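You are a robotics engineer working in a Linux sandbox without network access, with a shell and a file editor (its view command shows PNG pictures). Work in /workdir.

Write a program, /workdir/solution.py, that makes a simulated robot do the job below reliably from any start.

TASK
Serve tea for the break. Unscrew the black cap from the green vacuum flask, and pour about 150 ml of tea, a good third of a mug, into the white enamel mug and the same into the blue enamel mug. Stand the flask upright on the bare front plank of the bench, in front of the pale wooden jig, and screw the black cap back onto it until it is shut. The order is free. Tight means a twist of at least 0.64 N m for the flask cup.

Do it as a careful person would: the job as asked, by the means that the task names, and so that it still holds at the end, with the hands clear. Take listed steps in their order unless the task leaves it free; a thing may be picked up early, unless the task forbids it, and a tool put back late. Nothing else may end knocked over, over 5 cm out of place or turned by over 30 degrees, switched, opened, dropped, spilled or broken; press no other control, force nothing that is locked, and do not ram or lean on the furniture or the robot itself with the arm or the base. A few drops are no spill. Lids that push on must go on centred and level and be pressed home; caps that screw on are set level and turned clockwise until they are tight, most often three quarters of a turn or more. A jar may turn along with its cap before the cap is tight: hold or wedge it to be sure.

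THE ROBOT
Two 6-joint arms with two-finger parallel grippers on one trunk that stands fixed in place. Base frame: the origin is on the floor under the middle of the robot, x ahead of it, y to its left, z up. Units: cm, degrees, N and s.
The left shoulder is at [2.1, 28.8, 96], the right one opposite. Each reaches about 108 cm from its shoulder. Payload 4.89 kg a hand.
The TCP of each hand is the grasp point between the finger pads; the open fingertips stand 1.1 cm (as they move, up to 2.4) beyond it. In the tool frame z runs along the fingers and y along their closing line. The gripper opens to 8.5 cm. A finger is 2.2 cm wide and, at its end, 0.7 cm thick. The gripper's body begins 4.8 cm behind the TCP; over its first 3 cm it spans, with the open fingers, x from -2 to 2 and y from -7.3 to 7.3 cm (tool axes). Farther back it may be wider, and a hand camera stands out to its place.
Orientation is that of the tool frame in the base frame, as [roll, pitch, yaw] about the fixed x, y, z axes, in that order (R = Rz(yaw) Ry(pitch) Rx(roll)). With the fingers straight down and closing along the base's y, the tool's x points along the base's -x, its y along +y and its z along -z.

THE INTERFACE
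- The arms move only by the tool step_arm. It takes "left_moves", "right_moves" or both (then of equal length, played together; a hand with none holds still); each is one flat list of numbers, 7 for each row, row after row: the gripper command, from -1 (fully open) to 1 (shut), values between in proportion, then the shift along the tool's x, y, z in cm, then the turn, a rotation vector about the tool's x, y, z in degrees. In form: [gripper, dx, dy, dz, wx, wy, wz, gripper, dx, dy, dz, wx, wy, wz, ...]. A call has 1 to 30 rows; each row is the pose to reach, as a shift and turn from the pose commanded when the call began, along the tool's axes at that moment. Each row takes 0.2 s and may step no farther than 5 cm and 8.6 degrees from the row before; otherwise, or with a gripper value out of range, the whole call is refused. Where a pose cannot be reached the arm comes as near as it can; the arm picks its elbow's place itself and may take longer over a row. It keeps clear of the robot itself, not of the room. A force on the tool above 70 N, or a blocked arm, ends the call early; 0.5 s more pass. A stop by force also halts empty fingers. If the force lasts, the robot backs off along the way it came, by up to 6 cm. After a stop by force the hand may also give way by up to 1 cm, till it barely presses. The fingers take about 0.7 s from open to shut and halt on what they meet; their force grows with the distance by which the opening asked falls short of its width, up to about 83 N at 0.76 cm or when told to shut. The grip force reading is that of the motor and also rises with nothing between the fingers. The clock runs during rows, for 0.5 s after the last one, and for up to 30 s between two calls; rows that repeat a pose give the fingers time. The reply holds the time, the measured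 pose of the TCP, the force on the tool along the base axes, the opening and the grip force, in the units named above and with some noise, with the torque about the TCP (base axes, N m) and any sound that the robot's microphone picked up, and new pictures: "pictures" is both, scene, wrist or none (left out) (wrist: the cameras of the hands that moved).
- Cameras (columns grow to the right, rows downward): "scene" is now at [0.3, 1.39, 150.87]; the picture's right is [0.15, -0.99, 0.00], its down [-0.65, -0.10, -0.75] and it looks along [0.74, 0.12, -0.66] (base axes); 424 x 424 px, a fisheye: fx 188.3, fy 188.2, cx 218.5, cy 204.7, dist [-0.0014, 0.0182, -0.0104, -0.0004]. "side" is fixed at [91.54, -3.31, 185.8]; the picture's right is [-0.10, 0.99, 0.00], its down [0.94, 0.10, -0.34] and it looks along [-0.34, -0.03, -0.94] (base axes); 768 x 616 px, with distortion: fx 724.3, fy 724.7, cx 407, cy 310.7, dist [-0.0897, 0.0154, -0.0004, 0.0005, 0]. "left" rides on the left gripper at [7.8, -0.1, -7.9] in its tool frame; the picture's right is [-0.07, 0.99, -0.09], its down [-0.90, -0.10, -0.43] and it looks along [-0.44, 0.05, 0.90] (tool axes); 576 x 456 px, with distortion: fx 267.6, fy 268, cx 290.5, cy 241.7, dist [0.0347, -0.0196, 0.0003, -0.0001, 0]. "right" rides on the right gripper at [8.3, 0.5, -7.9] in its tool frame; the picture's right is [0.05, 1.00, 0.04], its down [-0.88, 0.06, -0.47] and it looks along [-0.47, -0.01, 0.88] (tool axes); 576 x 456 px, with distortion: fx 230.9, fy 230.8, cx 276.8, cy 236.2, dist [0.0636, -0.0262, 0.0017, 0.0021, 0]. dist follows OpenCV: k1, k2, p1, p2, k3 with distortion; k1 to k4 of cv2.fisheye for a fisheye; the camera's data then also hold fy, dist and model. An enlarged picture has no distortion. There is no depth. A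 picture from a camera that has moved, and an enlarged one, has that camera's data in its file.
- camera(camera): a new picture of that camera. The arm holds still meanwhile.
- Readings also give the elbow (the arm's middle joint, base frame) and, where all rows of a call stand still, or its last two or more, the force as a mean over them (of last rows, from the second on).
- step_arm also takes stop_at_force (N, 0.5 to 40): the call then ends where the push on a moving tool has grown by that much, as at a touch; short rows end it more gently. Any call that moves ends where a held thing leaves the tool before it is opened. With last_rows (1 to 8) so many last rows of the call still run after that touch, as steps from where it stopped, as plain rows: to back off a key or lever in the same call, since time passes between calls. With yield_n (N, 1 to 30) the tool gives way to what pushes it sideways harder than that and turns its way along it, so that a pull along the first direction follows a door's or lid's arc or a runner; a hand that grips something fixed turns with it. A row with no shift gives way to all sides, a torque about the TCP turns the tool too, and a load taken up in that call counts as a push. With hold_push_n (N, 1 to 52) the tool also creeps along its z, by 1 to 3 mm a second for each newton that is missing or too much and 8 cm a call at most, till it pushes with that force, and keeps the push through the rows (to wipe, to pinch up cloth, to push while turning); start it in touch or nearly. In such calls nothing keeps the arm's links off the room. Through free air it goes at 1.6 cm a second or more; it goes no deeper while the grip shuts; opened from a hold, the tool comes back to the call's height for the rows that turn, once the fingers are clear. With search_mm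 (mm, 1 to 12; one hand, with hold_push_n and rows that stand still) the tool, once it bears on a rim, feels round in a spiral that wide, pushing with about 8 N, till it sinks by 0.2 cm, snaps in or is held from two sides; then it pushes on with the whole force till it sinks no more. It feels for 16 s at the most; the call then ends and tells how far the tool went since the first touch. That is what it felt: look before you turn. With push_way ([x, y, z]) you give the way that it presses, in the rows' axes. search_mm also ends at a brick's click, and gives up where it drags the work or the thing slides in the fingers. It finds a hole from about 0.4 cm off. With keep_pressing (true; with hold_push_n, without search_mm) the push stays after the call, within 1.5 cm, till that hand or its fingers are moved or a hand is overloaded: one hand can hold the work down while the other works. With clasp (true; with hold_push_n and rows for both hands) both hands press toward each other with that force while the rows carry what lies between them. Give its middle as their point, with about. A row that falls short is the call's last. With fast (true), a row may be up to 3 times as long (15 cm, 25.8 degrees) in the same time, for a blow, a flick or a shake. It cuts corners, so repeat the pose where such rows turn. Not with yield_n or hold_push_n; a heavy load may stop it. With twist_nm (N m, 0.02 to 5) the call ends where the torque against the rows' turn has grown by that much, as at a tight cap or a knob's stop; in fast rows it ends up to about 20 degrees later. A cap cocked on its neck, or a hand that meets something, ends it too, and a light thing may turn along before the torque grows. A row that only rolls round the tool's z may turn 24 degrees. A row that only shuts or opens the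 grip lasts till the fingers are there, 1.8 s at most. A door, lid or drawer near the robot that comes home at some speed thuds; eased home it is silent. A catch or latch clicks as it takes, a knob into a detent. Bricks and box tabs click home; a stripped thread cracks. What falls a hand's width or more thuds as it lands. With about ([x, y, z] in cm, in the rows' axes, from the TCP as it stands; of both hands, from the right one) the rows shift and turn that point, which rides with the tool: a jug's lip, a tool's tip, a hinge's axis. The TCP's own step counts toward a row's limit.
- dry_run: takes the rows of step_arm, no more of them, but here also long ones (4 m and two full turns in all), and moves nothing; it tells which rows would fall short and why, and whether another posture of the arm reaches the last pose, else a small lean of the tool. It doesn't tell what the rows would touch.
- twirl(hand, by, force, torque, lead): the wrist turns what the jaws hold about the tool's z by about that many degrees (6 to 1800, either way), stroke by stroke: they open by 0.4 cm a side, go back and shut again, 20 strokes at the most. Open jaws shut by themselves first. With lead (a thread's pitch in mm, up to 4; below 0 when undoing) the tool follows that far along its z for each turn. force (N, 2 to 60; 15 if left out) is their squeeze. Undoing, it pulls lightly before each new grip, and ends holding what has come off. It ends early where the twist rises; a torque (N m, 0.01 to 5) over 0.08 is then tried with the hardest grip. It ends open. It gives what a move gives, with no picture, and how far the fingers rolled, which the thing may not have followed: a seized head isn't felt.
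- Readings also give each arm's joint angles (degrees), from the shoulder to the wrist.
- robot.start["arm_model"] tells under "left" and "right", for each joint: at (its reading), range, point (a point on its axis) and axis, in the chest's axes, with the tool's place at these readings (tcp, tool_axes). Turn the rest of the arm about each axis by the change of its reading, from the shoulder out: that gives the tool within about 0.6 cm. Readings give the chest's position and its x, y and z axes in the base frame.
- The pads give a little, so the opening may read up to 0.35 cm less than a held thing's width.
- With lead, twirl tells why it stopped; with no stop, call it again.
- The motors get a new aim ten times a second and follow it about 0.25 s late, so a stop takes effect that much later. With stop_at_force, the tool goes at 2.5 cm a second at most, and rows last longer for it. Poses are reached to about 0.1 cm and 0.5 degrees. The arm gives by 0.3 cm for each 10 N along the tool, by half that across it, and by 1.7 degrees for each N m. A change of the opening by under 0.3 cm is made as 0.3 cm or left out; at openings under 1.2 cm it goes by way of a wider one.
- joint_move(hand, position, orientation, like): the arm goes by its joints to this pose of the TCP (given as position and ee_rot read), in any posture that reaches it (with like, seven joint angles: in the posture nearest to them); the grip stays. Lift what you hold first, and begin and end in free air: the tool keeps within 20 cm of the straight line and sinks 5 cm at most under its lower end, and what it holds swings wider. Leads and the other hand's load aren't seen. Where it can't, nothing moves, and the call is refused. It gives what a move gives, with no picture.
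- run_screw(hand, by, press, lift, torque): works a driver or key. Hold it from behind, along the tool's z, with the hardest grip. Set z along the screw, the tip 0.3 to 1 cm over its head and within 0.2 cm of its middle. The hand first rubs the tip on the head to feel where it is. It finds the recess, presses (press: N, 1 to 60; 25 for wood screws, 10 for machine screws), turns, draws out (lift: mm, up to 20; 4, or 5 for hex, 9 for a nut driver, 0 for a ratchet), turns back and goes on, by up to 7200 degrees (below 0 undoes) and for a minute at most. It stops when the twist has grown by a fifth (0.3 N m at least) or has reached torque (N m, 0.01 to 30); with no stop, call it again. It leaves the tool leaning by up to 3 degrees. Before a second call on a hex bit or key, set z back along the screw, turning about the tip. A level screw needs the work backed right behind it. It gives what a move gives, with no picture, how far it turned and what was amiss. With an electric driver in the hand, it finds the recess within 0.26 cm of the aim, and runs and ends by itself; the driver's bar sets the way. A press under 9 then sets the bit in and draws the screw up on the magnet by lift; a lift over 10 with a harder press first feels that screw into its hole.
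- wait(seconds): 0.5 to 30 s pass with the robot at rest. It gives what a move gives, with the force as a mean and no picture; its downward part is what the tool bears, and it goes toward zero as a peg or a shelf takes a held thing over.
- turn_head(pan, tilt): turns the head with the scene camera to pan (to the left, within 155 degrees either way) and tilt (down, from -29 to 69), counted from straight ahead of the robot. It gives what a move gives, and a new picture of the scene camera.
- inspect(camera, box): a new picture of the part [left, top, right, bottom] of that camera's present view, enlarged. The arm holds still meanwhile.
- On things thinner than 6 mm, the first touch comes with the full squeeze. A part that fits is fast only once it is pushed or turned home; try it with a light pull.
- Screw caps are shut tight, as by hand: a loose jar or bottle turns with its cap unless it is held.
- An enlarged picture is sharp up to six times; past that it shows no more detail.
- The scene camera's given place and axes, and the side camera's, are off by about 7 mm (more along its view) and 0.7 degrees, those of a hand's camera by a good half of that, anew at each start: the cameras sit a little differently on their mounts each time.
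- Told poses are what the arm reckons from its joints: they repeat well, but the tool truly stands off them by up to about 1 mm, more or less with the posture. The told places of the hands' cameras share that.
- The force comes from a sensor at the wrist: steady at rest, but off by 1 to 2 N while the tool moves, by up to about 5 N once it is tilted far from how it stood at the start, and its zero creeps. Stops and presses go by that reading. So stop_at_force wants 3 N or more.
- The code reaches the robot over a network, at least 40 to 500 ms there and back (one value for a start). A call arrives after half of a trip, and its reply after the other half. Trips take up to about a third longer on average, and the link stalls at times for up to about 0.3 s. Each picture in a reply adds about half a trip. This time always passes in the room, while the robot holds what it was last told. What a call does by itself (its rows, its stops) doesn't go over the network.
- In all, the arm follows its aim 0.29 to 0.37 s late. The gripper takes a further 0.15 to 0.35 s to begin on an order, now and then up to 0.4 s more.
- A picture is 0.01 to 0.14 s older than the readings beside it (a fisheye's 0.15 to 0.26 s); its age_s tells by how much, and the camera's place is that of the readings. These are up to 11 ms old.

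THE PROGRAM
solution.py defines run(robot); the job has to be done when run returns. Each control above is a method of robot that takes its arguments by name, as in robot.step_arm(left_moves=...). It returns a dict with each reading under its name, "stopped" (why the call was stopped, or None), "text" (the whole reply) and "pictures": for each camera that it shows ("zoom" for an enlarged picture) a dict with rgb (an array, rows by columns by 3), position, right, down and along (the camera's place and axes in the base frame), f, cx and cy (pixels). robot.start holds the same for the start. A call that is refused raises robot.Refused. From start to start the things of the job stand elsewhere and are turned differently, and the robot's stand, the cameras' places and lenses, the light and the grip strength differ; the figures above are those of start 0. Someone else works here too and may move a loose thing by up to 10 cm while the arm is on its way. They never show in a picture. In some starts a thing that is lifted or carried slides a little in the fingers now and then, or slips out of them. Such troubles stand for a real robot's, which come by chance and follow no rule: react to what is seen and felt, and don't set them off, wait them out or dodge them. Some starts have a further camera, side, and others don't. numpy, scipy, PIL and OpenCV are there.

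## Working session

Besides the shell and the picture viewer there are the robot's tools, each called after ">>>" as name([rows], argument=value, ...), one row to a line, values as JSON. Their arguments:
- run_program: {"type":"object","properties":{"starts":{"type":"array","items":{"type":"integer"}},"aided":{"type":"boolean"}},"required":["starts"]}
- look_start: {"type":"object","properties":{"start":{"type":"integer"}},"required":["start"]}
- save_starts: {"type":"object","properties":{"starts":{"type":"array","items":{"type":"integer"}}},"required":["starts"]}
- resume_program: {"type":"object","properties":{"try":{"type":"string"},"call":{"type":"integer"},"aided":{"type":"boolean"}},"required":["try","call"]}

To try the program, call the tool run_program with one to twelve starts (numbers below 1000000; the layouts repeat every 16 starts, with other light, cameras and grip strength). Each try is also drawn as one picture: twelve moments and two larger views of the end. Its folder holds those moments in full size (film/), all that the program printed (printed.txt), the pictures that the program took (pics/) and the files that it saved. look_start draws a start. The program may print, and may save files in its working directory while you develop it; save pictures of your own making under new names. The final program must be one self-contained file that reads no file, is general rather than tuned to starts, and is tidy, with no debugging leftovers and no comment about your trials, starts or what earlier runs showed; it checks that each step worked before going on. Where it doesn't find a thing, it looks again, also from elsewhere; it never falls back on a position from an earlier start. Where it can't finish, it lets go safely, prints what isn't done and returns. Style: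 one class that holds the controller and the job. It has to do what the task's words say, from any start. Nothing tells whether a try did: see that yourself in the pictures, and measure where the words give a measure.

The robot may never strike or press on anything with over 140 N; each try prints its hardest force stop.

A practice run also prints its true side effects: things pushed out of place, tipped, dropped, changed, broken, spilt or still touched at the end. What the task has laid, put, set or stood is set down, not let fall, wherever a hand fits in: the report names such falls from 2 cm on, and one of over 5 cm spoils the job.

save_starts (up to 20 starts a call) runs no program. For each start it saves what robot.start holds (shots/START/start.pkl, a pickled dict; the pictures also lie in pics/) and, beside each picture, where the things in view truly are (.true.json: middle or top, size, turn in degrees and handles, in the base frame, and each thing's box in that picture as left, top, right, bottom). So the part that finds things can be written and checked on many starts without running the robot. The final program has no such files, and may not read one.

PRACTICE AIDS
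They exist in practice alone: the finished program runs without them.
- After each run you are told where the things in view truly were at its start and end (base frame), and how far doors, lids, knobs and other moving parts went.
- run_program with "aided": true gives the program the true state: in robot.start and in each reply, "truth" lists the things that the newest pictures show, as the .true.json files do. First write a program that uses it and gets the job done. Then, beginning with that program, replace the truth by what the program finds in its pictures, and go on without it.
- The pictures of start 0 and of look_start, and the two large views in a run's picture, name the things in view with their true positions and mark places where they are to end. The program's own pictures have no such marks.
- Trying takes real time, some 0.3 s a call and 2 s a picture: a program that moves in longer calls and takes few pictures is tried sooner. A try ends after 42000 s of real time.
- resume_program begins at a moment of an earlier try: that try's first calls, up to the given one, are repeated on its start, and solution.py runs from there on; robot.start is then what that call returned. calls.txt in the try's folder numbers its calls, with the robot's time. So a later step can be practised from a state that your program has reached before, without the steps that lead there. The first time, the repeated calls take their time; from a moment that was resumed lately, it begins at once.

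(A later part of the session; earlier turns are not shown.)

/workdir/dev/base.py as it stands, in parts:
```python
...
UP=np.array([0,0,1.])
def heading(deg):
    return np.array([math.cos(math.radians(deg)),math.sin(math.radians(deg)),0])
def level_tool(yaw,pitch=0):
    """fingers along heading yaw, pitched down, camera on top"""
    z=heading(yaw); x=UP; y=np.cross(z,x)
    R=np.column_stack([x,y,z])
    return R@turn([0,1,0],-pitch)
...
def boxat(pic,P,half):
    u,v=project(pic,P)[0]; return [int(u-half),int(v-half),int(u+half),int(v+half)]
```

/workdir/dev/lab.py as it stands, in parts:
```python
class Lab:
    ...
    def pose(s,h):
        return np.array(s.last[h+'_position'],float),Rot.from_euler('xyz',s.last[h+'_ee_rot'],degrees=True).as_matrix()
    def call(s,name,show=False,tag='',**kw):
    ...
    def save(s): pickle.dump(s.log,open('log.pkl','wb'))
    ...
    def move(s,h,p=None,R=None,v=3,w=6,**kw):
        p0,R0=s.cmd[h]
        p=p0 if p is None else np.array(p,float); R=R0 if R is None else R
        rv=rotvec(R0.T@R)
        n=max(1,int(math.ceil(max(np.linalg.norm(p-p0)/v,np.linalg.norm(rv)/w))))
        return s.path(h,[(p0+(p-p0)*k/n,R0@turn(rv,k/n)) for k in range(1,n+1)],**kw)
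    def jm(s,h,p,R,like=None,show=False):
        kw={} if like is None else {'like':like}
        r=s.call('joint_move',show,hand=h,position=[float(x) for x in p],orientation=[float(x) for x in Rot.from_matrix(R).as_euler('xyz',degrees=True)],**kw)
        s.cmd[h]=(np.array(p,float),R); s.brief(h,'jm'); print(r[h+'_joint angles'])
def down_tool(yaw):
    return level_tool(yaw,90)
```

View /workdir/dev/m1.png

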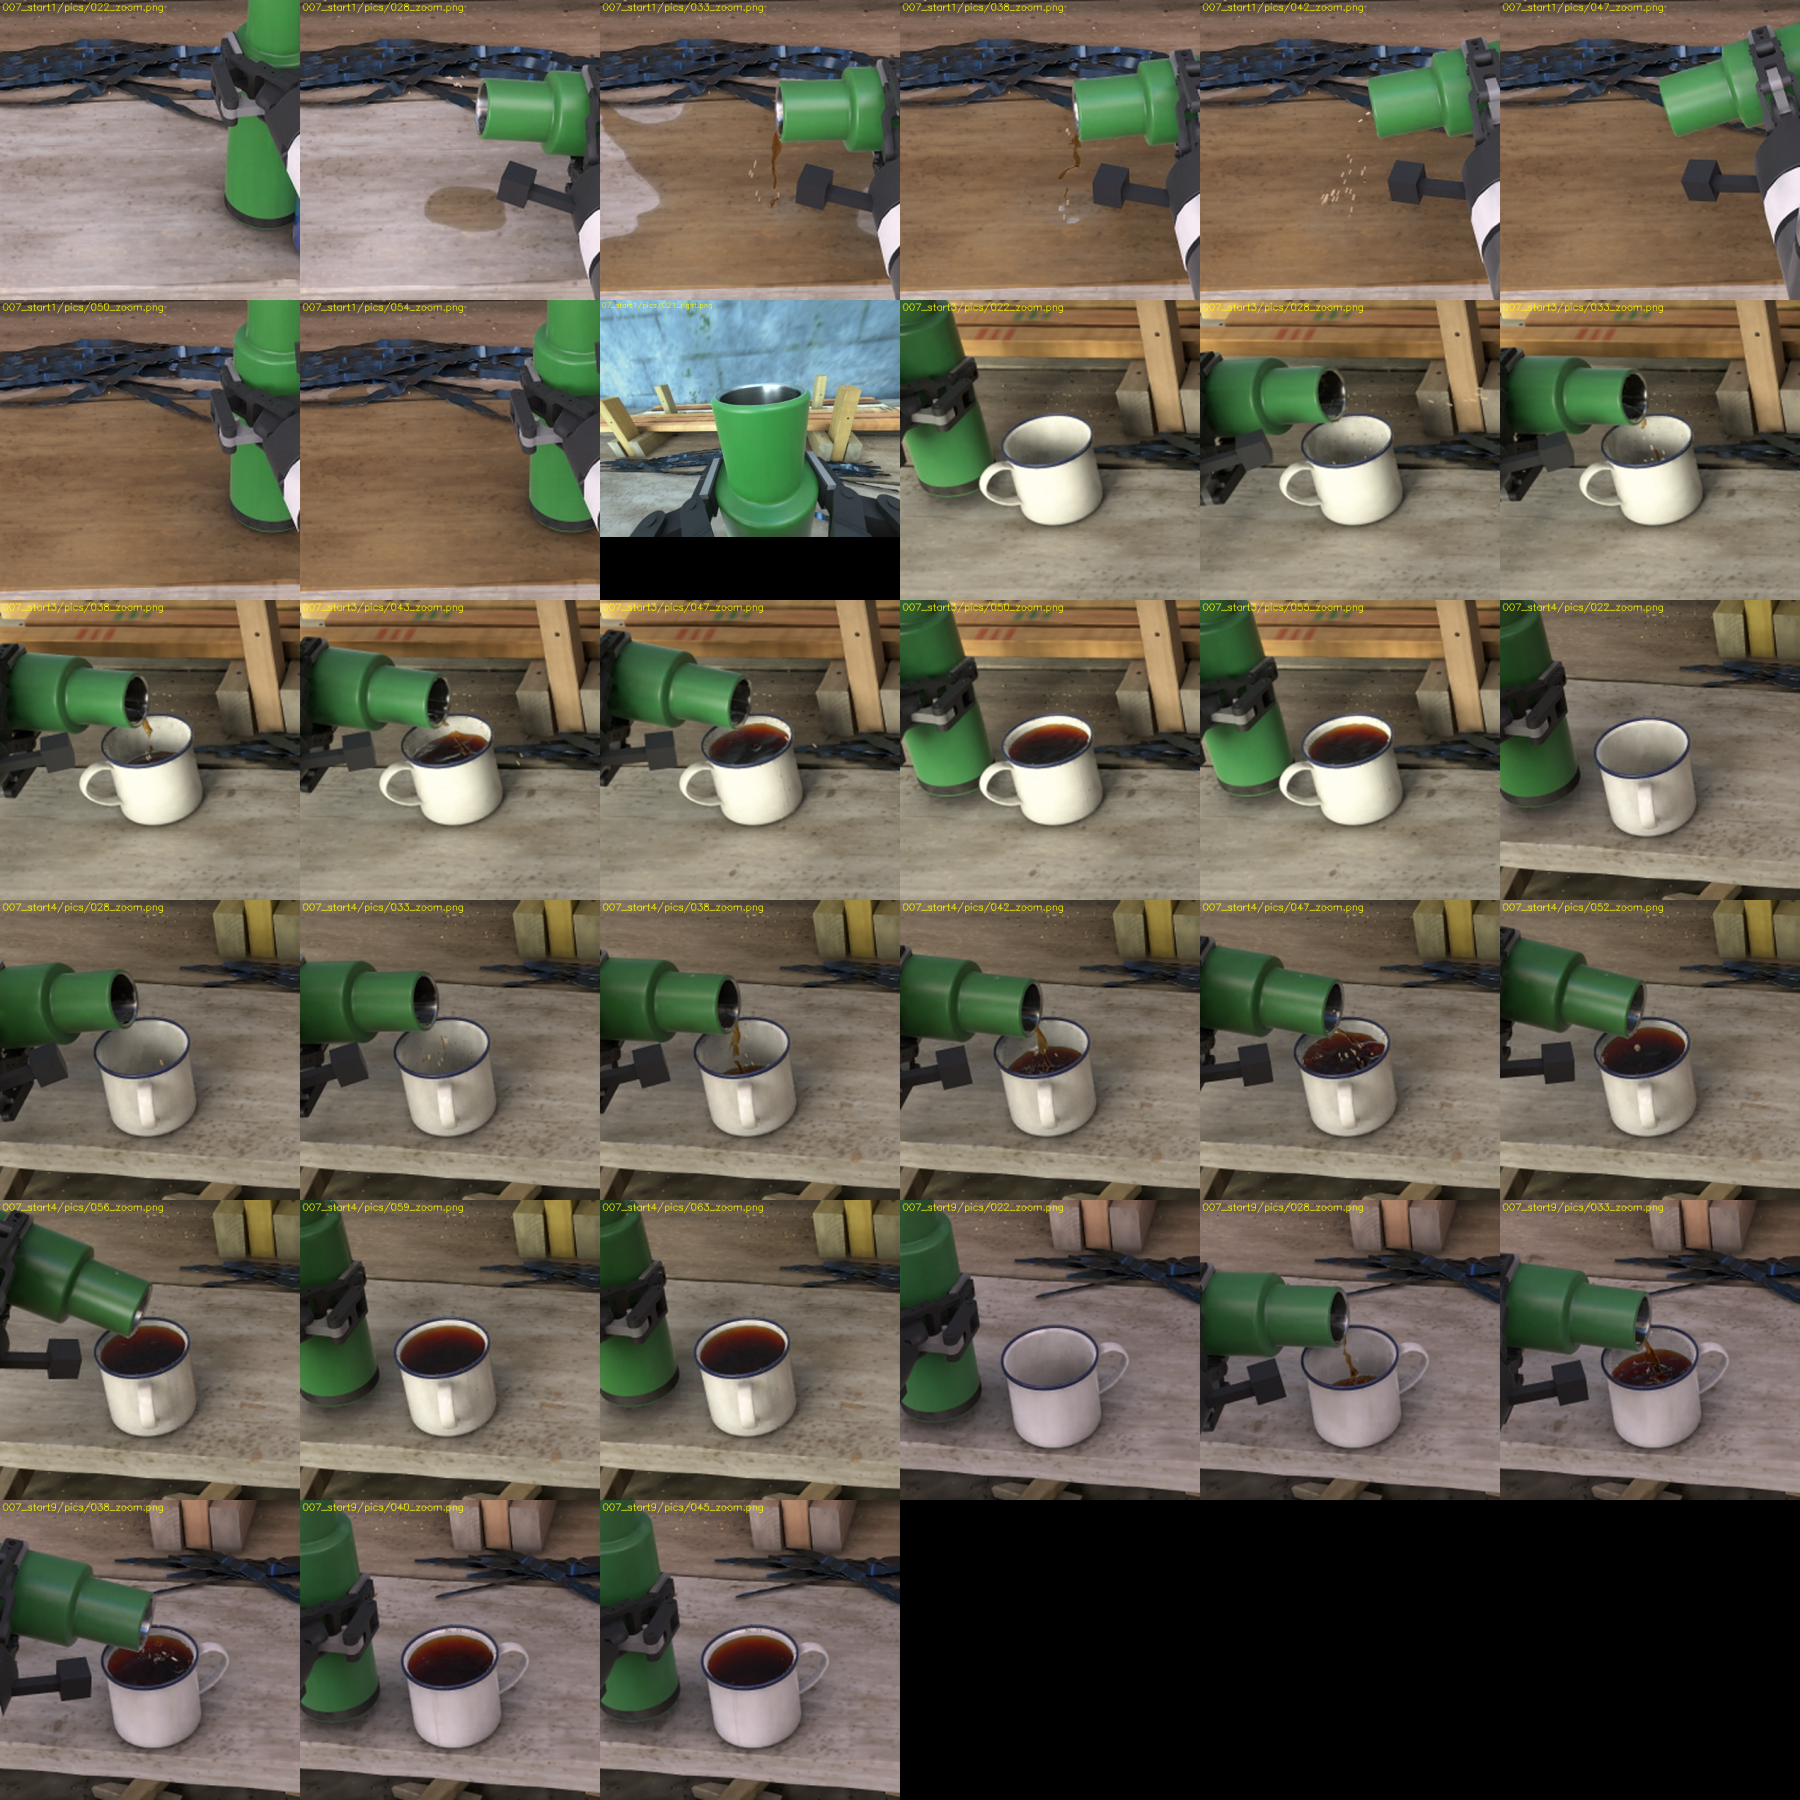

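```bash
cd /workdir; python3 -c "
import pickle,time
for s,h,c in ((1,'right','left'),(3,'left','right'),(4,'left','right'),(9,'left','right')):
  L=pickle.load(open(f'runs/007_start{s}/log.pkl','rb'))
  print(s)
  for n,name,tag,kw,r in L[3:17]:
    if 'clock' in r and (s==1 or n in (5,9,13,15)): print(n,name,r['clock'],r[h+'_position'][2],r[h+'_opening'],r[h+'_finger_force'],r[h+'_ft_torque'],r[c+'_position'],r[c+'_opening'],r[c+'_finger_force'],[(t['name'][:3],t['centre'],t['yaw'],t['tilt']) for t in r.get('truth',[]) if t['name'][:3] in('vac','fla')])
"
```

```text
1
4 step_arm 10.1 88.97 8.5 0.1 [0.11, -0.29, -0.1] [58.56, 41.29, 118.06] 8.5 0.2 [('vac', [75.4, 17.3, 88.7], 18.0, 0), ('fla', [75.4, 17.3, 99.2], 18.0, 0)]
5 step_arm 12.3 89.02 7.33 67.5 [0.04, -0.3, -0.06] [58.57, 41.29, 118.06] 8.5 0.1 [('vac', [75.5, 17.4, 88.7], 18.0, 1), ('fla', [75.4, 17.5, 99.2], 18.0, 1)]
6 step_arm 15.3 89.02 7.33 66.9 [0.1, -0.26, -0.06] [75.36, 17.25, 106.98] 8.5 0.1 [('vac', [75.4, 17.4, 88.7], 18.0, 1), ('fla', [75.4, 17.5, 99.2], 18.0, 1)]
7 step_arm 19.2 89.02 7.33 67.4 [0.03, -0.31, -0.04] [75.36, 17.28, 98.98] 8.5 0.2 [('vac', [75.5, 17.4, 88.7], 18.0, 1), ('fla', [75.4, 17.5, 99.2], 18.0, 1)]
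8 step_arm 21.4 89.0 7.33 67.3 [0.27, -0.25, -0.01] [75.39, 17.39, 99.13] 7.33 68.1 [('vac', [75.4, 17.4, 88.7], 18.0, 0), ('fla', [75.4, 17.4, 99.2], 18.0, 0)]
9 twirl 61.1 89.0 7.33 67.4 [0.21, -0.25, -0.1] [75.44, 17.37, 100.1] 7.33 68.1 [('vac', [75.4, 17.4, 88.7], 19.0, 0), ('fla', [75.4, 17.4, 100.1], 159.0, 0)]
10 step_arm 63.0 89.0 7.33 67.8 [0.17, -0.23, -0.1] [75.42, 17.33, 105.63] 7.33 67.5 [('vac', [75.4, 17.4, 88.7], 19.0, 0), ('fla', [75.3, 17.4, 105.6], 159.0, 0)]
11 step_arm 65.8 89.0 7.33 67.3 [0.19, -0.3, -0.04] [59.92, 39.91, 106.11] 7.33 68.4 [('vac', [75.4, 17.4, 88.7], 19.0, 0), ('fla', [59.9, 40.0, 106.1], 159.0, 0)]
12 step_arm 68.0 90.88 7.29 69.1 [0.18, -0.44, -0.12] [59.94, 39.91, 106.06] 7.33 68.4 [('vac', [75.4, 17.4, 89.0], 19.0, 0), ('fla', [59.9, 40.0, 106.0], 159.0, 0)]
13 step_arm 70.2 99.0 7.22 67.5 [0.15, -0.35, -0.1] [59.94, 39.91, 106.06] 7.33 67.7 [('vac', [75.5, 17.4, 92.2], 20.0, 0), ('fla', [59.9, 40.0, 106.0], 159.0, 0)]
14 step_arm 74.1 98.86 7.22 67.2 [0.12, -0.35, -0.07] [59.96, 39.92, 106.06] 7.33 68.2 [('vac', [78.1, -13.2, 92.0], 5.0, 0), ('fla', [59.9, 40.0, 106.0], 159.0, 0)]
15 step_arm 76.0 94.7 7.14 63.5 [0.04, -0.33, -0.07] [59.95, 39.95, 106.05] 7.33 68.0 [('vac', [78.3, -13.2, 88.7], 8.0, 0), ('fla', [59.9, 40.0, 106.0], 159.0, 0)]
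17 step_arm 80.1 85.65 7.18 66.2 [0.5, -0.4, -0.04] [59.96, 39.92, 106.05] 7.33 67.6 [('vac', [78.6, -17.4, 84.6], 5.0, 71), ('fla', [59.9, 40.0, 106.0], 159.0, 0)]
3
5 step_arm 12.9 90.08 7.2 60.8 [-0.06, -0.15, -0.4] [51.02, -23.21, 117.29] 8.51 0.0 [('vac', [73.4, 1.6, 89.8], 79.0, 0), ('fla', [73.4, 1.6, 100.3], 125.0, 0)]
9 twirl 48.0 90.1 7.2 61.4 [-0.12, -0.11, -0.3] [73.4, 1.55, 101.07] 7.31 58.7 [('vac', [73.4, 1.6, 89.8], 79.0, 0), ('fla', [73.4, 1.6, 101.2], 114.0, 0)]
13 step_arm 57.6 100.08 7.2 60.9 [-0.14, -0.13, -0.4] [61.82, -34.6, 107.03] 7.29 57.1 [('vac', [73.4, 1.6, 99.7], 79.0, 0), ('fla', [61.8, -34.6, 107.1], 114.0, 0)]
15 step_arm 65.6 91.6 7.2 60.9 [-0.07, -0.11, -0.34] [61.83, -34.59, 107.03] 7.29 56.5 [('vac', [92.2, 47.1, 91.3], 94.0, 0), ('fla', [61.8, -34.6, 107.1], 114.0, 0)]
4
5 step_arm 12.0 90.8 7.28 77.2 [0.13, -0.08, -0.37] [49.9, -25.57, 120.93] 8.53 0.1 [('vac', [79.1, -15.3, 90.4], -125.0, 0), ('fla', [79.1, -15.3, 101.0], -125.0, 0)]
9 twirl 61.3 90.79 7.24 76.9 [0.18, -0.11, -0.38] [79.05, -15.25, 102.0] 7.28 78.6 [('vac', [79.0, -15.2, 90.4], -125.0, 0), ('fla', [79.0, -15.2, 101.9], 35.0, 0)]
13 step_arm 69.3 100.78 7.24 77.3 [0.07, -0.09, -0.31] [60.05, -39.98, 107.8] 7.28 79.1 [('vac', [79.0, -15.2, 100.4], -125.0, 0), ('fla', [60.1, -40.0, 107.7], 35.0, 0)]
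15 step_arm 76.9 92.38 7.24 77.5 [0.1, 0.0, -0.2] [60.05, -39.97, 107.8] 7.28 79.3 [('vac', [84.4, 35.3, 92.0], -110.0, 0), ('fla', [60.1, -40.0, 107.7], 35.0, 0)]
9
5 step_arm 12.0 90.52 7.2 71.2 [-0.14, -0.02, -0.32] [47.28, -30.16, 118.44] 8.52 0.1 [('vac', [76.2, -13.2, 90.1], -102.0, 0), ('fla', [76.2, -13.3, 100.7], -102.0, 0)]
9 twirl 60.0 90.52 7.2 71.6 [0.05, -0.04, -0.32] [76.2, -13.24, 101.75] 7.28 71.5 [('vac', [76.2, -13.2, 90.1], -102.0, 0), ('fla', [76.2, -13.2, 101.7], 58.0, 0)]
13 step_arm 67.8 100.43 7.2 71.0 [0.14, -0.08, -0.29] [60.1, -39.99, 107.44] 7.28 71.0 [('vac', [76.3, -13.1, 100.1], -102.0, 0), ('fla', [60.1, -40.0, 107.4], 58.0, 0)]
15 step_arm 74.5 91.82 7.2 70.9 [0.15, 0.0, -0.27] [60.08, -39.99, 107.45] 7.28 70.5 [('vac', [79.9, 26.9, 91.4], -86.0, 0), ('fla', [60.1, -40.0, 107.4], 58.0, 0)]
```

```bash
cd /workdir; cat > dev/e6.py <<'E'
def run(robot):
    L=Lab(robot); L.brief=lambda *a:None
    try:
        r=L.call('turn_head',pan=0,tilt=36); sc=r['pictures']['scene']
        L.call('inspect',tag='wide',camera='scene',box=boxat(sc,[85,0,84],120))
        def things():
            T=L.last['truth']
            f=[t for t in T if t['name']=='vacuum flask'][0]; zb=f['foot_top_z'][0]
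            F=np.array([*f['centre'][:2],zb])
            mugs=sorted([np.array([*t['centre'][:2],zb])-1.6*heading(t['yaw']) for t in T if 'mug' in t['name']],key=lambda m:m[1])
            return F,mugs
        F,mugs=things(); zb=F[2]
        for m in mugs: L.call('inspect',tag='mug',camera='scene',box=boxat(sc,m+UP*5,18))
        L.call('inspect',tag='flask',camera='scene',box=boxat(sc,F+UP*13,32))
        B=[t for t in L.last['truth'] if 'bench' in t['name']][0]; bn=heading(B['yaw']+90); bt=heading(B['yaw']+180); B=np.array(B['top'])
        H,C,sg=('left','right',1) if mugs[0][1]+mugs[1][1]>0 else ('right','left',-1)
        best=None
        for t in np.arange(-40,40,1.):
            W=B-bn*8+bt*t
            sc_=min(84-np.linalg.norm(W[:2]-[6,-42*sg]),min(np.linalg.norm(W-m) for m in mugs)-13)
            if best is None or sc_>best[0]: best=(sc_,W)
        W=best[1]; W[2]=zb
        yaw=-20*sg
        R=level_tool(yaw,5)
        L.move(C,np.array([48,-35*sg,125]))
        L.jm(H,np.array([55,F[1]+sg*10,zb+24]),level_tool(0,5),like=[10,20,0,110,40,-80,0])
        L.call('camera',tag='far',camera=H)
        L.move(H,F-heading(yaw)*18+UP*16,R,pictures='both',tag='mid')
        F,mugs=things()
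        L.move(H,F-heading(yaw)*9+UP*14,pictures='both',tag='near')
        F,mugs=things()
        L.move(H,F-heading(yaw)*6+UP*14,pictures='both',tag='near2')
        F,mugs=things()
        L.move(H,F+heading(yaw)*0.2+UP*14,v=1.5,stop_at_force=8)
        L.move(H,grip=1,pictures='both',tag='grip')
        p=L.cmd[H][0]
        for dz in (1,2,3,5,7,10): L.move(H,p+UP*dz,v=1,tag='F')
        for k in (0.33,0.66,1): L.move(H,p+UP*10+(W-F)*k,v=1.5,tag='F')
        for k in (1,2,1,0,1,2,1,0): L.move(H,p+UP*10+(W-F)+[0,sg*k*8,0],v=1.5,tag='F')
        L.move(H,p+(W-F)-UP*1,stop_at_force=6,tag='down')
        L.move(H,grip=-1)
        L.move(H,p+(W-F),pictures='both')
        L.move(H,grip=1,tag='grip',pictures='both')
        F,mugs=things()
        Rc=down_tool(180)
        L.move(C,F+UP*29,Rc)
        L.move(C,F+UP*23,Rc,v=1.5,stop_at_force=8)
        L.move(C,grip=1)
        r=L.call('twirl',hand=C,by=-900,force=60,torque=3,lead=-3)
        L.cmd[C]=L.pose(C); c=L.cmd[C][0]
        L.call('camera',camera=C)
        for dz in (1,2,3,4,5.5): L.move(C,c+UP*dz,v=1,tag='C',**({'pictures':'both'} if dz==1 else {}))
        for k in (1,2,3): L.move(C,c+UP*5.5+[0,-sg*k*7,0],v=1.5,tag='C')
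        p=L.cmd[H][0]
        for dz in (1,2,3,5,7,10): L.move(H,p+UP*dz,v=1,tag='F',**({'pictures':'both'} if dz==1 else {}))
        for k in (1,2,1,0,1,2,1,0): L.move(H,p+UP*10+[0,sg*k*8,0],v=1.5,tag='F')
        L.move(C,tag='C',pictures='both')
    finally:
        L.save()
E
cat dev/base.py dev/lab.py dev/e6.py > solution.py; sed -i "s/; print(r\[h+'_joint angles'\])//" solution.py dev/lab.py
```

```text
(no output)
```

>>> run_program(starts=[0,1,2,5,6,7,8,10,11,12,13,17], aided=true)

```text
start 0: the program ran to its end; ended at 149 s after 62 calls; force stops 0; side effects: flask is still touched; flask/cap is still touched; picture: runs/008_start0/film.png
truly, at the start (base frame, cm): vacuum flask middle [83.7, -4.8, 89.3], turned 156.0 degrees; enamel mug middle [75.6, 9.1, 80.6], turned -100.0 degrees; enamel mug middle [73.0, -34.7, 80.6], turned -171.0 degrees; bare bench front top [81.2, -0.8, 76.6], turned -89.0 degrees
truly, at the end (base frame, cm): vacuum flask middle [73.3, 33.9, 94.3], turned 149.0 degrees; enamel mug middle [75.8, 8.7, 80.6], turned -102.0 degrees; enamel mug middle [73.0, -34.7, 80.6], turned -171.0 degrees; bare bench front top [81.2, -0.8, 76.6], turned -89.0 degrees; flask cup middle [73.6, 55.4, 106.4], turned -47.0 degrees

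start 1: the program ran to its end; ended at 132 s after 62 calls; force stops 0; side effects: flask is still touched; picture: runs/008_start1/film.png
truly, at the start (base frame, cm): vacuum flask middle [75.4, 17.3, 88.7], turned 18.0 degrees; enamel mug middle [79.8, 37.3, 80.0], turned -176.0 degrees; enamel mug middle [76.1, -3.7, 80.0], turned -84.0 degrees; bare bench front top [80.9, 5.6, 76.0], turned -89.0 degrees; flask cup middle [75.4, 17.3, 99.2], turned 18.0 degrees
truly, at the end (base frame, cm): vacuum flask middle [73.5, -33.4, 94.8], turned 6.0 degrees; enamel mug middle [79.8, 37.3, 80.0], turned -176.0 degrees; enamel mug middle [76.1, -3.7, 80.0], turned -84.0 degrees; bare bench front top [80.9, 5.6, 76.0], turned -89.0 degrees; flask cup middle [73.5, -32.4, 105.5], turned 153.0 degrees; raffia tie middle [92.1, -2.1, 76.3]; raffia tie middle [97.2, -1.5, 76.2]

start 2: the program ran to its end; ended at 141 s after 62 calls; force stops 0; side effects: flask is still touched; picture: runs/008_start2/film.png
truly, at the start (base frame, cm): vacuum flask middle [83.3, 12.0, 89.5], turned 142.0 degrees; enamel mug middle [93.8, 23.6, 80.9], turned 160.0 degrees; enamel mug middle [90.7, -18.6, 80.9], turned -21.0 degrees; bare bench front top [87.1, -2.6, 76.9], turned -94.0 degrees; flask cup middle [83.3, 12.0, 100.2], turned -139.0 degrees
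truly, at the end (base frame, cm): vacuum flask middle [78.0, -30.4, 97.8], turned 135.0 degrees; enamel mug middle [93.8, 23.6, 80.9], turned 160.0 degrees; enamel mug middle [90.7, -18.6, 80.9], turned -21.0 degrees; bare bench front top [87.1, -2.6, 76.9], turned -94.0 degrees; flask cup middle [78.9, -29.6, 108.5], turned 8.0 degrees; raffia tie middle [101.5, -13.9, 77.4]; raffia tie middle [96.7, -8.0, 77.1]; raffia tie middle [102.5, -10.8, 77.1]; raffia tie middle [102.7, -10.6, 77.4]; raffia tie middle [100.7, -6.8, 77.1]; raffia tie middle [103.7, -8.7, 77.1]; raffia tie middle [104.5, -9.2, 77.5]; raffia tie middle [106.2, -10.8, 77.1]; raffia tie middle [105.6, -7.1, 77.1]; raffia tie middle [104.8, -4.9, 77.1]; red-marked batten middle [113.7, -9.3, 84.0], turned -94.0 degrees

start 5: the program ran to its end; ended at 129 s after 62 calls; force stops 0; side effects: mug tipped; mug was pushed out of place; flask is still touched; picture: runs/008_start5/film.png
truly, at the start (base frame, cm): vacuum flask middle [83.5, -16.1, 88.9], turned -143.0 degrees; enamel mug middle [76.0, 18.2, 80.2], turned 32.0 degrees; enamel mug middle [75.0, -28.7, 80.2], turned -150.0 degrees; bare bench front top [81.1, 6.1, 76.3], turned -84.0 degrees; flask cup middle [83.5, -16.1, 99.4], turned -143.0 degrees
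truly, at the end (base frame, cm): vacuum flask middle [72.2, 35.0, 95.1], turned -139.0 degrees; enamel mug middle [71.0, 73.1, 2.7], turned -5.0 degrees; enamel mug middle [75.0, -28.7, 80.2], turned -150.0 degrees; bare bench front top [81.1, 6.1, 76.3], turned -84.0 degrees; flask cup middle [69.8, 33.3, 105.4], turned -12.0 degrees; raffia tie middle [99.0, 6.7, 76.5]

start 6: the program ran to its end; ended at 129 s after 62 calls; force stops 0; side effects: mug was pushed out of place; flask/cap is still touched; picture: runs/008_start6/film.png
truly, at the start (base frame, cm): vacuum flask middle [88.2, -8.9, 89.4], turned -74.0 degrees; enamel mug middle [87.9, 21.4, 80.8], turned 49.0 degrees; enamel mug middle [90.2, -30.3, 80.8], turned 82.0 degrees; bare bench front top [88.7, -2.9, 76.8], turned -91.0 degrees; flask cup middle [88.2, -8.9, 100.1], turned 44.0 degrees
truly, at the end (base frame, cm): vacuum flask middle [83.6, 25.0, 94.7], turned -61.0 degrees; enamel mug middle [94.2, 15.2, 80.8], turned 54.0 degrees; enamel mug middle [90.2, -30.3, 80.8], turned 82.0 degrees; bare bench front top [88.7, -2.9, 76.8], turned -91.0 degrees; flask cup middle [82.9, 25.9, 105.3], turned 34.0 degrees

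start 7: the program ran to its end; ended at 128 s after 62 calls; force stops 0; side effects: flask is still touched; picture: runs/008_start7/film.png
truly, at the start (base frame, cm): vacuum flask middle [91.5, 12.8, 90.1], turned -71.0 degrees; enamel mug middle [81.6, 44.6, 81.4], turned -73.0 degrees; enamel mug middle [93.1, -19.2, 81.4], turned 56.0 degrees; bare bench front top [85.0, 5.5, 77.4], turned -85.0 degrees
truly, at the end (base frame, cm): vacuum flask middle [82.6, -26.9, 96.2], turned -71.0 degrees; enamel mug middle [81.6, 44.6, 81.4], turned -73.0 degrees; enamel mug middle [93.1, -19.2, 81.4], turned 56.0 degrees; bare bench front top [85.0, 5.5, 77.4], turned -85.0 degrees; flask cup middle [83.1, -26.5, 106.9], turned 121.0 degrees; raffia tie middle [101.2, -0.8, 78.0]; raffia tie middle [101.8, -0.3, 77.6]; raffia tie middle [101.0, 1.0, 78.1]; raffia tie middle [101.3, 1.1, 78.0]; raffia tie middle [104.0, 0.7, 78.0]; raffia tie middle [100.4, 3.2, 77.6]; raffia tie middle [102.4, 2.1, 77.6]; raffia tie middle [105.3, 0.5, 77.6]; raffia tie middle [104.0, 4.1, 77.6]; raffia tie middle [102.9, 6.1, 77.6]; red-marked batten middle [112.4, 3.1, 84.5], turned -84.0 degrees

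start 8: the program ran to its end; ended at 133 s after 62 calls; force stops 0; side effects: mug was pushed out of place; flask is still touched; picture: runs/008_start8/film.png
truly, at the start (base frame, cm): vacuum flask middle [91.7, -16.3, 89.0], turned -91.0 degrees; enamel mug middle [92.4, 16.2, 80.4], turned 156.0 degrees; enamel mug middle [79.7, -48.2, 80.4], turned 171.0 degrees; bare bench front top [90.1, -8.5, 76.4], turned -93.0 degrees
truly, at the end (base frame, cm): vacuum flask middle [85.2, 24.7, 94.4], turned -90.0 degrees; enamel mug middle [94.8, 9.6, 80.4], turned -140.0 degrees; enamel mug middle [79.7, -48.2, 80.4], turned 171.0 degrees; bare bench front top [90.1, -8.5, 76.4], turned -93.0 degrees; flask cup middle [82.6, 23.7, 104.7], turned 26.0 degrees

start 10: the program ran to its end; ended at 133 s after 62 calls; force stops 0; side effects: flask is still touched; picture: runs/008_start10/film.png
truly, at the start (base frame, cm): vacuum flask middle [81.4, 6.9, 88.9], turned 174.0 degrees; enamel mug middle [78.9, 24.5, 80.3], turned 70.0 degrees; enamel mug middle [79.0, -6.9, 80.3], turned -76.0 degrees; bare bench front top [87.0, 8.4, 76.3], turned -87.0 degrees; flask cup middle [81.4, 6.9, 99.5], turned -160.0 degrees
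truly, at the end (base frame, cm): vacuum flask middle [81.2, -27.5, 95.2], turned 170.0 degrees; enamel mug middle [78.9, 24.5, 80.3], turned 70.0 degrees; enamel mug middle [78.4, -3.2, 80.3], turned -69.0 degrees; bare bench front top [87.0, 8.4, 76.3], turned -87.0 degrees; flask cup middle [81.8, -26.6, 105.8], turned -21.0 degrees; raffia tie middle [98.7, 2.8, 76.7]; raffia tie middle [103.7, 2.0, 76.9]; raffia tie middle [103.6, 1.9, 76.5]; raffia tie middle [104.8, 2.0, 76.8]; raffia tie middle [101.2, 5.0, 76.5]; raffia tie middle [104.7, 3.1, 76.9]; raffia tie middle [104.3, 4.3, 76.5]; raffia tie middle [107.0, 2.6, 76.5]

start 11: the program ran to its end; ended at 138 s after 62 calls; force stops 0; side effects: flask is still touched; picture: runs/008_start11/film.png
truly, at the start (base frame, cm): vacuum flask middle [89.2, -18.4, 89.4], turned -162.0 degrees; enamel mug middle [87.6, 8.9, 80.8], turned 73.0 degrees; enamel mug middle [78.2, -41.8, 80.8], turned 131.0 degrees; bare bench front top [87.7, -4.5, 76.8], turned -95.0 degrees
truly, at the end (base frame, cm): vacuum flask middle [84.6, 25.5, 94.7], turned -161.0 degrees; enamel mug middle [88.7, 4.0, 80.8], turned 62.0 degrees; enamel mug middle [78.2, -41.8, 80.8], turned 131.0 degrees; bare bench front top [87.7, -4.5, 76.8], turned -95.0 degrees; flask cup middle [82.3, 24.0, 105.1], turned -6.0 degrees; raffia tie middle [105.4, -7.4, 77.0]; raffia tie middle [101.7, -10.1, 77.0]

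start 12: the program ran to its end; ended at 139 s after 62 calls; force stops 0; side effects: mug was pushed out of place; flask is still touched; flask/cap is still touched; picture: runs/008_start12/film.png
truly, at the start (base frame, cm): vacuum flask middle [73.6, 17.6, 89.2], turned 170.0 degrees; enamel mug middle [81.3, 39.4, 80.5], turned 111.0 degrees; enamel mug middle [78.2, -16.0, 80.5], turned 11.0 degrees; bare bench front top [83.4, 1.6, 76.6], turned -91.0 degrees; flask cup middle [73.6, 17.6, 99.7], turned 170.0 degrees
truly, at the end (base frame, cm): vacuum flask middle [74.1, -33.3, 95.1], turned 163.0 degrees; enamel mug middle [81.3, 39.4, 80.5], turned 111.0 degrees; enamel mug middle [79.7, -10.5, 80.5], turned -6.0 degrees; bare bench front top [83.4, 1.6, 76.6], turned -91.0 degrees; flask cup middle [74.4, -54.7, 106.1], turned -44.0 degrees; raffia tie middle [98.5, -5.6, 77.0]; raffia tie middle [99.4, -6.0, 76.8]; raffia tie middle [100.5, -5.8, 77.2]; raffia tie middle [97.7, -2.7, 76.8]; raffia tie middle [101.8, -5.3, 77.0]; raffia tie middle [102.0, -5.2, 77.2]; raffia tie middle [100.3, -3.7, 76.8]; raffia tie middle [102.9, -5.6, 76.8]

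start 13: the program ran to its end; ended at 145 s after 62 calls; force stops 0; side effects: flask is still touched; flask/cap is still touched; picture: runs/008_start13/film.png
truly, at the start (base frame, cm): vacuum flask middle [83.1, 16.0, 90.0], turned -115.0 degrees; enamel mug middle [82.1, 54.2, 81.3], turned -128.0 degrees; enamel mug middle [81.5, -18.8, 81.3], turned 83.0 degrees; bare bench front top [83.1, 13.1, 77.3], turned -83.0 degrees
truly, at the end (base frame, cm): vacuum flask middle [77.2, -3.6, 99.9], turned -115.0 degrees; enamel mug middle [82.1, 54.2, 81.3], turned -128.0 degrees; enamel mug middle [81.5, -18.8, 81.3], turned 83.0 degrees; bare bench front top [83.1, 13.1, 77.3], turned -83.0 degrees; flask cup middle [77.2, -24.6, 106.9], turned 138.0 degrees; raffia tie middle [97.2, 5.6, 77.7]; raffia tie middle [100.3, 5.2, 77.9]; raffia tie middle [100.2, 6.6, 77.6]; raffia tie middle [98.7, 10.8, 77.5]; raffia tie middle [100.5, 8.5, 77.9]; raffia tie middle [100.5, 10.0, 77.5]; raffia tie middle [103.3, 8.0, 77.7]; raffia tie middle [103.4, 8.4, 77.5]; raffia tie middle [102.1, 12.0, 77.5]; raffia tie middle [101.0, 13.9, 77.5]; red-marked batten middle [110.5, 11.2, 84.4], turned -83.0 degrees

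start 17: the program ran to its end; ended at 130 s after 62 calls; force stops 0; side effects: flask is still touched; picture: runs/008_start17/film.png
truly, at the start (base frame, cm): vacuum flask middle [75.4, 17.3, 88.7], turned 18.0 degrees; enamel mug middle [79.8, 37.3, 80.0], turned -176.0 degrees; enamel mug middle [76.1, -3.7, 80.0], turned -84.0 degrees; bare bench front top [80.9, 5.6, 76.0], turned -89.0 degrees; flask cup middle [75.4, 17.3, 99.2], turned 18.0 degrees
truly, at the end (base frame, cm): vacuum flask middle [73.3, -34.0, 93.9], turned 9.0 degrees; enamel mug middle [79.8, 37.3, 80.0], turned -176.0 degrees; enamel mug middle [76.1, -3.7, 80.0], turned -84.0 degrees; bare bench front top [80.9, 5.6, 76.0], turned -89.0 degrees; flask cup middle [74.0, -34.1, 104.6], turned 138.0 degrees; raffia tie middle [92.1, -2.1, 76.3]; raffia tie middle [97.2, -1.5, 76.2]; raffia tie middle [97.2, -0.7, 76.5]; raffia tie middle [98.0, -1.2, 76.6]
```

```bash
cd /workdir; cat > dev/a6.py <<'E'
import pickle,sys,glob,numpy as np,time
for f in sorted(glob.glob(sys.argv[1]+'_start*/log.pkl')):
    L=pickle.load(open(f,'rb'))
    H=[x for x in L if x[1]=='joint_move'][0][3]['hand']; C='left' if H=='right' else 'right'
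    print(f,H,time.ctime(L[0][4]['wall'][0])[11:19],time.ctime(L[-1][4]['wall'][1])[11:19]); out=[]; prev={}; last=None
    for n,name,tag,kw,r in L:
        T=r.get('truth',[])
        if 'clock' not in r: continue
        fl=[t for t in T if t['name']=='vacuum flask']; cp=[t for t in T if t['name']=='flask cup']
        s=None
        if tag in('F','grip') and fl: s='%s%.1f/%d'%(tag[0],round(2*(r[H+'_position'][2]-fl[0]['centre'][2]-1.35))/2+0,fl[0]['tilt'])+('(%s,%d)'%(r[H+'_opening'],r[H+'_finger_force']) if tag=='grip' else '')
        if tag=='C' and cp: s='C%.1f/%d'%(round(5*(r[C+'_position'][2]-cp[0]['centre'][2]))/5+0,cp[0]['tilt'])
        if s: out.append(s if s!=last else '.'); last=s
        if r['stopped'] and tag!='down' and name!='twirl': out.append('[%d %s]'%(n,r['stopped'][:110]))
        ms=[t['centre'][:2] for t in T if 'mug' in t['name']]
        if len(ms)==2:
            if 'm' in prev and np.abs(np.array(ms)-prev['m']).max()>0.3: out.append('MUG%d %s->%s'%(n,prev['m'],ms))
            prev['m']=ms
        if fl and n<14:
            if 'f' in prev and np.abs(np.array(fl[0]['centre'])-prev['f']).max()>0.3: out.append('FLASK%d %s %s->%s'%(n,tag,prev['f'],fl[0]['centre']))
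            prev['f']=fl[0]['centre']
    print('   ',' '.join(out))
E
python3 dev/a6.py runs/008
```

```text
runs/008_start0/log.pkl right 13:14:49 13:18:56
    g0.0/0(7.31,80) F0.0/0 . . . . . . . . . . . . . . . . g0.0/3(7.31,80) [36 stopped in row 3 (left hand): the force on the tool changed by as much as was asked; the commanded pose now li] C4.4/1 . C4.2/1 . C4.4/1 C4.2/1 C4.4/1 C4.2/1 F0.0/1 . . . . . . . MUG55 [[75.6, 9.1], [73.0, -34.7]]->[[75.8, 8.7], [73.0, -34.7]] . F0.5/3 F1.0/4 . . . C4.2/1
runs/008_start1/log.pkl left 13:16:16 13:19:46
    g0.0/0(7.37,67) F0.0/0 . . . . . . . F0.5/0 F0.0/1 F0.5/1 F0.5/0 . . . F0.0/0 F0.5/0 g-0.5/7(7.6,66) [36 stopped in row 2 (right hand): the force on the tool changed by as much as was asked; the commanded pose now l] C7.0/7 C8.0/7 C9.2/7 C10.0/7 C11.6/7 . . . F1.0/5 . . . . . . . . . F1.5/5 F2.0/5 F1.5/5 F2.0/5 C5.6/5
runs/008_start10/log.pkl left 13:14:53 13:18:25
    g0.0/0(7.37,51) F0.0/0 . . . . . . . . . . . . . . . . g0.0/7(7.64,51) [36 stopped in row 2 (right hand): the force on the tool changed by as much as was asked; the commanded pose now l] C7.2/6 C8.2/6 C9.0/6 C10.2/6 C11.6/6 . . . F-0.5/6 . . . . . . . MUG55 [[78.9, 24.5], [79.0, -6.9]]->[[78.9, 24.5], [78.4, -3.3]] . . . . . . C5.8/6
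runs/008_start11/log.pkl right 13:16:19 13:19:55
    g0.0/0(7.19,44) F0.0/0 . . . . . . . . . . . . . . . . g0.0/9(7.6,45) [36 stopped in row 2 (left hand): the force on the tool changed by as much as was asked; the commanded pose now li] C6.0/13 C8.0/14 [41 stopped in row 1 (left hand): the held thing left the tool; the commanded pose is now the measured one] C9.0/14 C9.8/14 C11.4/14 . . . F0.0/14 . . . . . . . MUG55 [[87.6, 8.9], [78.2, -41.8]]->[[88.7, 4.0], [78.2, -41.8]] . . . . . F0.0/15 C6.4/15
runs/008_start12/log.pkl left 13:16:14 13:19:57
    g0.0/0(7.33,88) F0.0/0 . . . . . . . . . . . . . . . . g0.0/1(7.33,89) C-0.2/0 C0.0/0 . . . . . . F0.0/0 . . . . . . . MUG55 [[81.3, 39.4], [78.2, -16.0]]->[[81.3, 39.4], [79.7, -10.5]] . . . . . . C0.0/0
runs/008_start13/log.pkl left 13:15:30 13:19:25
    g0.0/0(7.32,78) F0.0/0 . . . . . . . . . . . . . . . . g0.0/0(7.32,78) C0.0/0 . . . . . . . F0.0/0 . . . . . . . . . . . . . C0.0/0
runs/008_start17/log.pkl left 13:15:36 13:19:04
    g0.0/0(7.36,47) F0.0/0 . . . . . . . . . . . . . . . . g0.0/7(7.58,47) [36 stopped in row 2 (right hand): the force on the tool changed by as much as was asked; the commanded pose now l] C6.8/4 C7.8/4 C8.8/4 C9.8/4 C11.4/4 C11.2/4 C11.4/4 . F-0.5/4 F0.0/4 F-0.5/4 F0.0/4 F0.0/3 . F0.0/4 . . F-0.5/3 F-0.5/4 F0.0/4 . F-0.5/3 C6.2/3
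runs/008_start2/log.pkl left 13:14:40 13:18:32
    g0.0/0(7.33,80) F0.0/0 . . . . . . . . . . . . . . . . g0.0/8(7.7,80) [36 stopped in row 2 (right hand): the force on the tool changed by as much as was asked; the commanded pose now l] C7.0/7 [40 stopped in row 1 (right hand): the held thing left the tool; the commanded pose is now the measured one] C8.0/7 C9.0/6 C10.0/6 C11.4/6 . . C11.6/6 F-0.5/7 F-0.5/6 F-0.5/7 . F-0.5/6 . . . . . . . . . C3.6/6
runs/008_start5/log.pkl right 13:15:22 13:18:47
    g0.0/0(7.31,68) F0.0/0 F2.0/0 . . . . . F2.0/1 MUG21 [[76.0, 18.2], [75.0, -28.7]]->[[70.9, 30.6], [75.0, -28.7]] . MUG22 [[70.9, 30.6], [75.0, -28.7]]->[[65.5, 38.8], [75.0, -28.7]] F2.0/0 . . . . . . F2.0/1 MUG31 [[65.4, 38.8], [75.0, -28.7]]->[[71.0, 73.1], [75.0, -28.7]] g1.5/7(7.56,69) [36 stopped in row 2 (left hand): the force on the tool changed by as much as was asked; the commanded pose now li] C7.4/16 C8.4/16 C9.4/16 C10.4/16 C12.0/16 . C11.8/16 C12.0/16 F1.0/16 . . . . . . . . . . F1.5/16 . . C6.0/16
runs/008_start6/log.pkl right 13:15:36 13:19:02
    g0.0/0(7.32,60) F0.0/0 . . . . . . . . . . . . . . . . MUG33 [[87.9, 21.3], [90.2, -30.3]]->[[93.5, 15.9], [90.2, -30.3]] g7.0/7(7.6,60) MUG34 [[93.5, 15.9], [90.2, -30.3]]->[[94.2, 15.2], [90.2, -30.3]] [36 stopped in row 2 (left hand): the force on the tool changed by as much as was asked; the commanded pose now li] C7.0/6 C8.0/6 C9.0/6 C10.0/6 C11.6/6 . . . F7.0/6 . F7.5/6 F7.0/6 . . . . . F7.5/6 . F7.0/6 . . C6.6/6
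runs/008_start7/log.pkl left 13:14:54 13:18:30
    g0.0/0(7.18,51) F0.0/0 . . . . . . . . . . . . . . . . g0.0/11(7.68,51) [36 stopped in row 2 (right hand): the force on the tool changed by as much as was asked; the commanded pose now l] C7.0/4 C8.0/4 C9.0/4 C10.0/4 C11.4/4 . . . F-0.5/4 . F-0.5/3 . . . . . F-0.5/4 F0.0/3 F-0.5/3 . F-0.5/4 . C5.6/4
runs/008_start8/log.pkl right 13:16:03 13:19:34
    g0.0/0(7.33,85) F0.0/0 . . . . . . . . . . . . . . . . g0.0/10(7.72,86) [36 stopped in row 2 (left hand): the force on the tool changed by as much as was asked; the commanded pose now li] C7.4/15 C8.4/15 C9.6/15 C10.4/15 C12.0/15 . . . F-0.5/15 . . . F0.0/15 . F-0.5/15 MUG54 [[92.4, 16.2], [79.7, -48.2]]->[[93.1, 13.3], [79.7, -48.2]] . MUG55 [[93.1, 13.3], [79.7, -48.2]]->[[94.8, 9.6], [79.7, -48.2]] F0.0/15 F-0.5/15 . . . . C7.0/15
```

```bash
cd /workdir; python3 -c "
import pickle,time
for s,h in ((1,'left'),(8,'right'),(13,'left'),(5,'right')):
  L=pickle.load(open(f'runs/008_start{s}/log.pkl','rb'))
  print(s)
  for n,name,tag,kw,r in (L[29:34] if s!=5 else L[12:17]):
    if 'clock' in r: print(n,tag,r['clock'],r[h+'_position'],r[h+'_ee_rot'],r[h+'_opening'],r[h+'_force'],r[h+'_joint angles'][3],(r['stopped'] or '')[-120:],[k for k in r if 'reach' in k or 'sound' in k or 'hear' in k],[(t['centre'],t['tilt']) for t in r.get('truth',[]) if t['name'][:3] in('vac',)])
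"
```

```text
1
30 F 52.8 [73.8, -32.66, 99.92] [179.4, -85.2, -19.7] 7.33 [-3.7, -3.5, -7.6] 6.2  [] [([73.6, -32.6, 98.3], 0)]
31 down 57.9 [73.85, -32.65, 90.31] [178.2, -85.2, -18.5] 7.33 [-3.7, -4.6, -3.8] 21.2 on the tool changed by as much as was asked; the commanded pose now lies on the row's line, as far along as the tool got [] [([73.6, -32.6, 88.7], 0)]
32  59.2 [73.85, -32.65, 90.32] [178.2, -85.2, -18.4] 8.5 [-3.6, -3.7, 0.0] 21.1  [] [([73.7, -32.7, 88.7], 0)]
33  60.2 [73.71, -34.39, 90.08] [-179.2, -85.2, -21.0] 8.5 [-3.1, -1.3, 2.3] 2.7  [] [([73.3, -33.6, 88.9], 5)]
34 grip 62.5 [73.67, -34.48, 90.1] [-175.1, -85.5, -25.1] 7.6 [-2.8, -0.9, 2.8] 2.9  [] [([73.4, -34.2, 89.0], 7)]
8
30 F 54.0 [85.52, 22.88, 100.29] [-179.9, -85.2, 19.9] 7.28 [-2.1, -1.3, -4.3] 5.6  [] [([85.2, 22.8, 98.8], 0)]
31 down 59.1 [85.58, 22.96, 90.51] [-179.0, -85.1, 19.0] 7.28 [-1.6, -0.4, 0.3] 20.7 on the tool changed by as much as was asked; the commanded pose now lies on the row's line, as far along as the tool got [] [([85.3, 22.9, 89.0], 0)]
32  61.0 [85.58, 22.96, 90.52] [-179.0, -85.2, 19.0] 8.47 [-2.3, -1.0, 3.4] 20.7  [] [([85.3, 22.9, 89.0], 0)]
33  62.2 [85.03, 25.33, 90.63] [177.8, -85.3, 22.1] 8.53 [-1.1, -2.9, 6.7] 1.3  ['right hand out of reach, approached as far as the arm can'] [([84.7, 24.6, 89.3], 8)]
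34 grip 64.7 [85.09, 25.34, 90.68] [175.0, -85.5, 25.2] 7.72 [-0.6, -4.8, 6.1] 3.9  [] [([85.0, 25.1, 89.4], 10)]
13
30 F 49.8 [77.31, -3.84, 101.29] [-179.5, -84.8, -20.7] 7.32 [1.5, 0.4, -7.7] 78.5  [] [([77.3, -3.6, 99.9], 0)]
31 down 54.9 [77.32, -3.81, 91.31] [-179.4, -85.0, -20.8] 7.32 [1.3, -0.4, -4.2] 82.9 on the tool changed by as much as was asked; the commanded pose now lies on the row's line, as far along as the tool got [] [([77.3, -3.6, 90.0], 0)]
32  56.3 [77.32, -3.81, 91.32] [-179.4, -85.0, -20.8] 8.52 [0.5, 0.0, 0.4] 82.9  [] [([77.3, -3.6, 90.0], 0)]
33  57.3 [77.32, -3.81, 91.31] [-179.4, -85.0, -20.8] 8.52 [0.4, 0.1, 0.5] 82.9  [] [([77.3, -3.6, 90.0], 0)]
34 grip 59.9 [77.3, -3.8, 91.31] [-179.4, -85.0, -20.8] 7.32 [-0.5, 0.5, 0.5] 82.9  [] [([77.3, -3.6, 90.0], 0)]
5
13 grip 19.1 [83.66, -16.1, 90.23] [-178.8, -85.1, 18.9] 7.31 [1.6, 2.9, 2.0] 90.8  [] [([83.5, -16.1, 88.9], 0)]
14 F 20.3 [83.63, -16.08, 91.15] [-178.6, -85.0, 18.7] 7.31 [-0.7, 1.1, -5.5] 90.6  [] [([83.5, -16.1, 89.8], 0)]
15 F 22.3 [83.67, -16.06, 92.36] [-179.7, -85.1, 19.8] 7.27 [-0.8, 1.7, 5.2] 90.2  [] [([83.5, -16.1, 88.9], 0)]
16 F 23.2 [83.69, -16.09, 92.94] [-179.1, -85.0, 19.2] 7.27 [0.5, 1.6, -5.4] 90.0  [] [([83.5, -16.1, 89.5], 0)]
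17 F 24.3 [83.69, -16.06, 95.19] [-179.4, -85.0, 19.5] 7.27 [0.1, 1.7, -5.5] 89.2  [] [([83.5, -16.1, 91.7], 0)]
```

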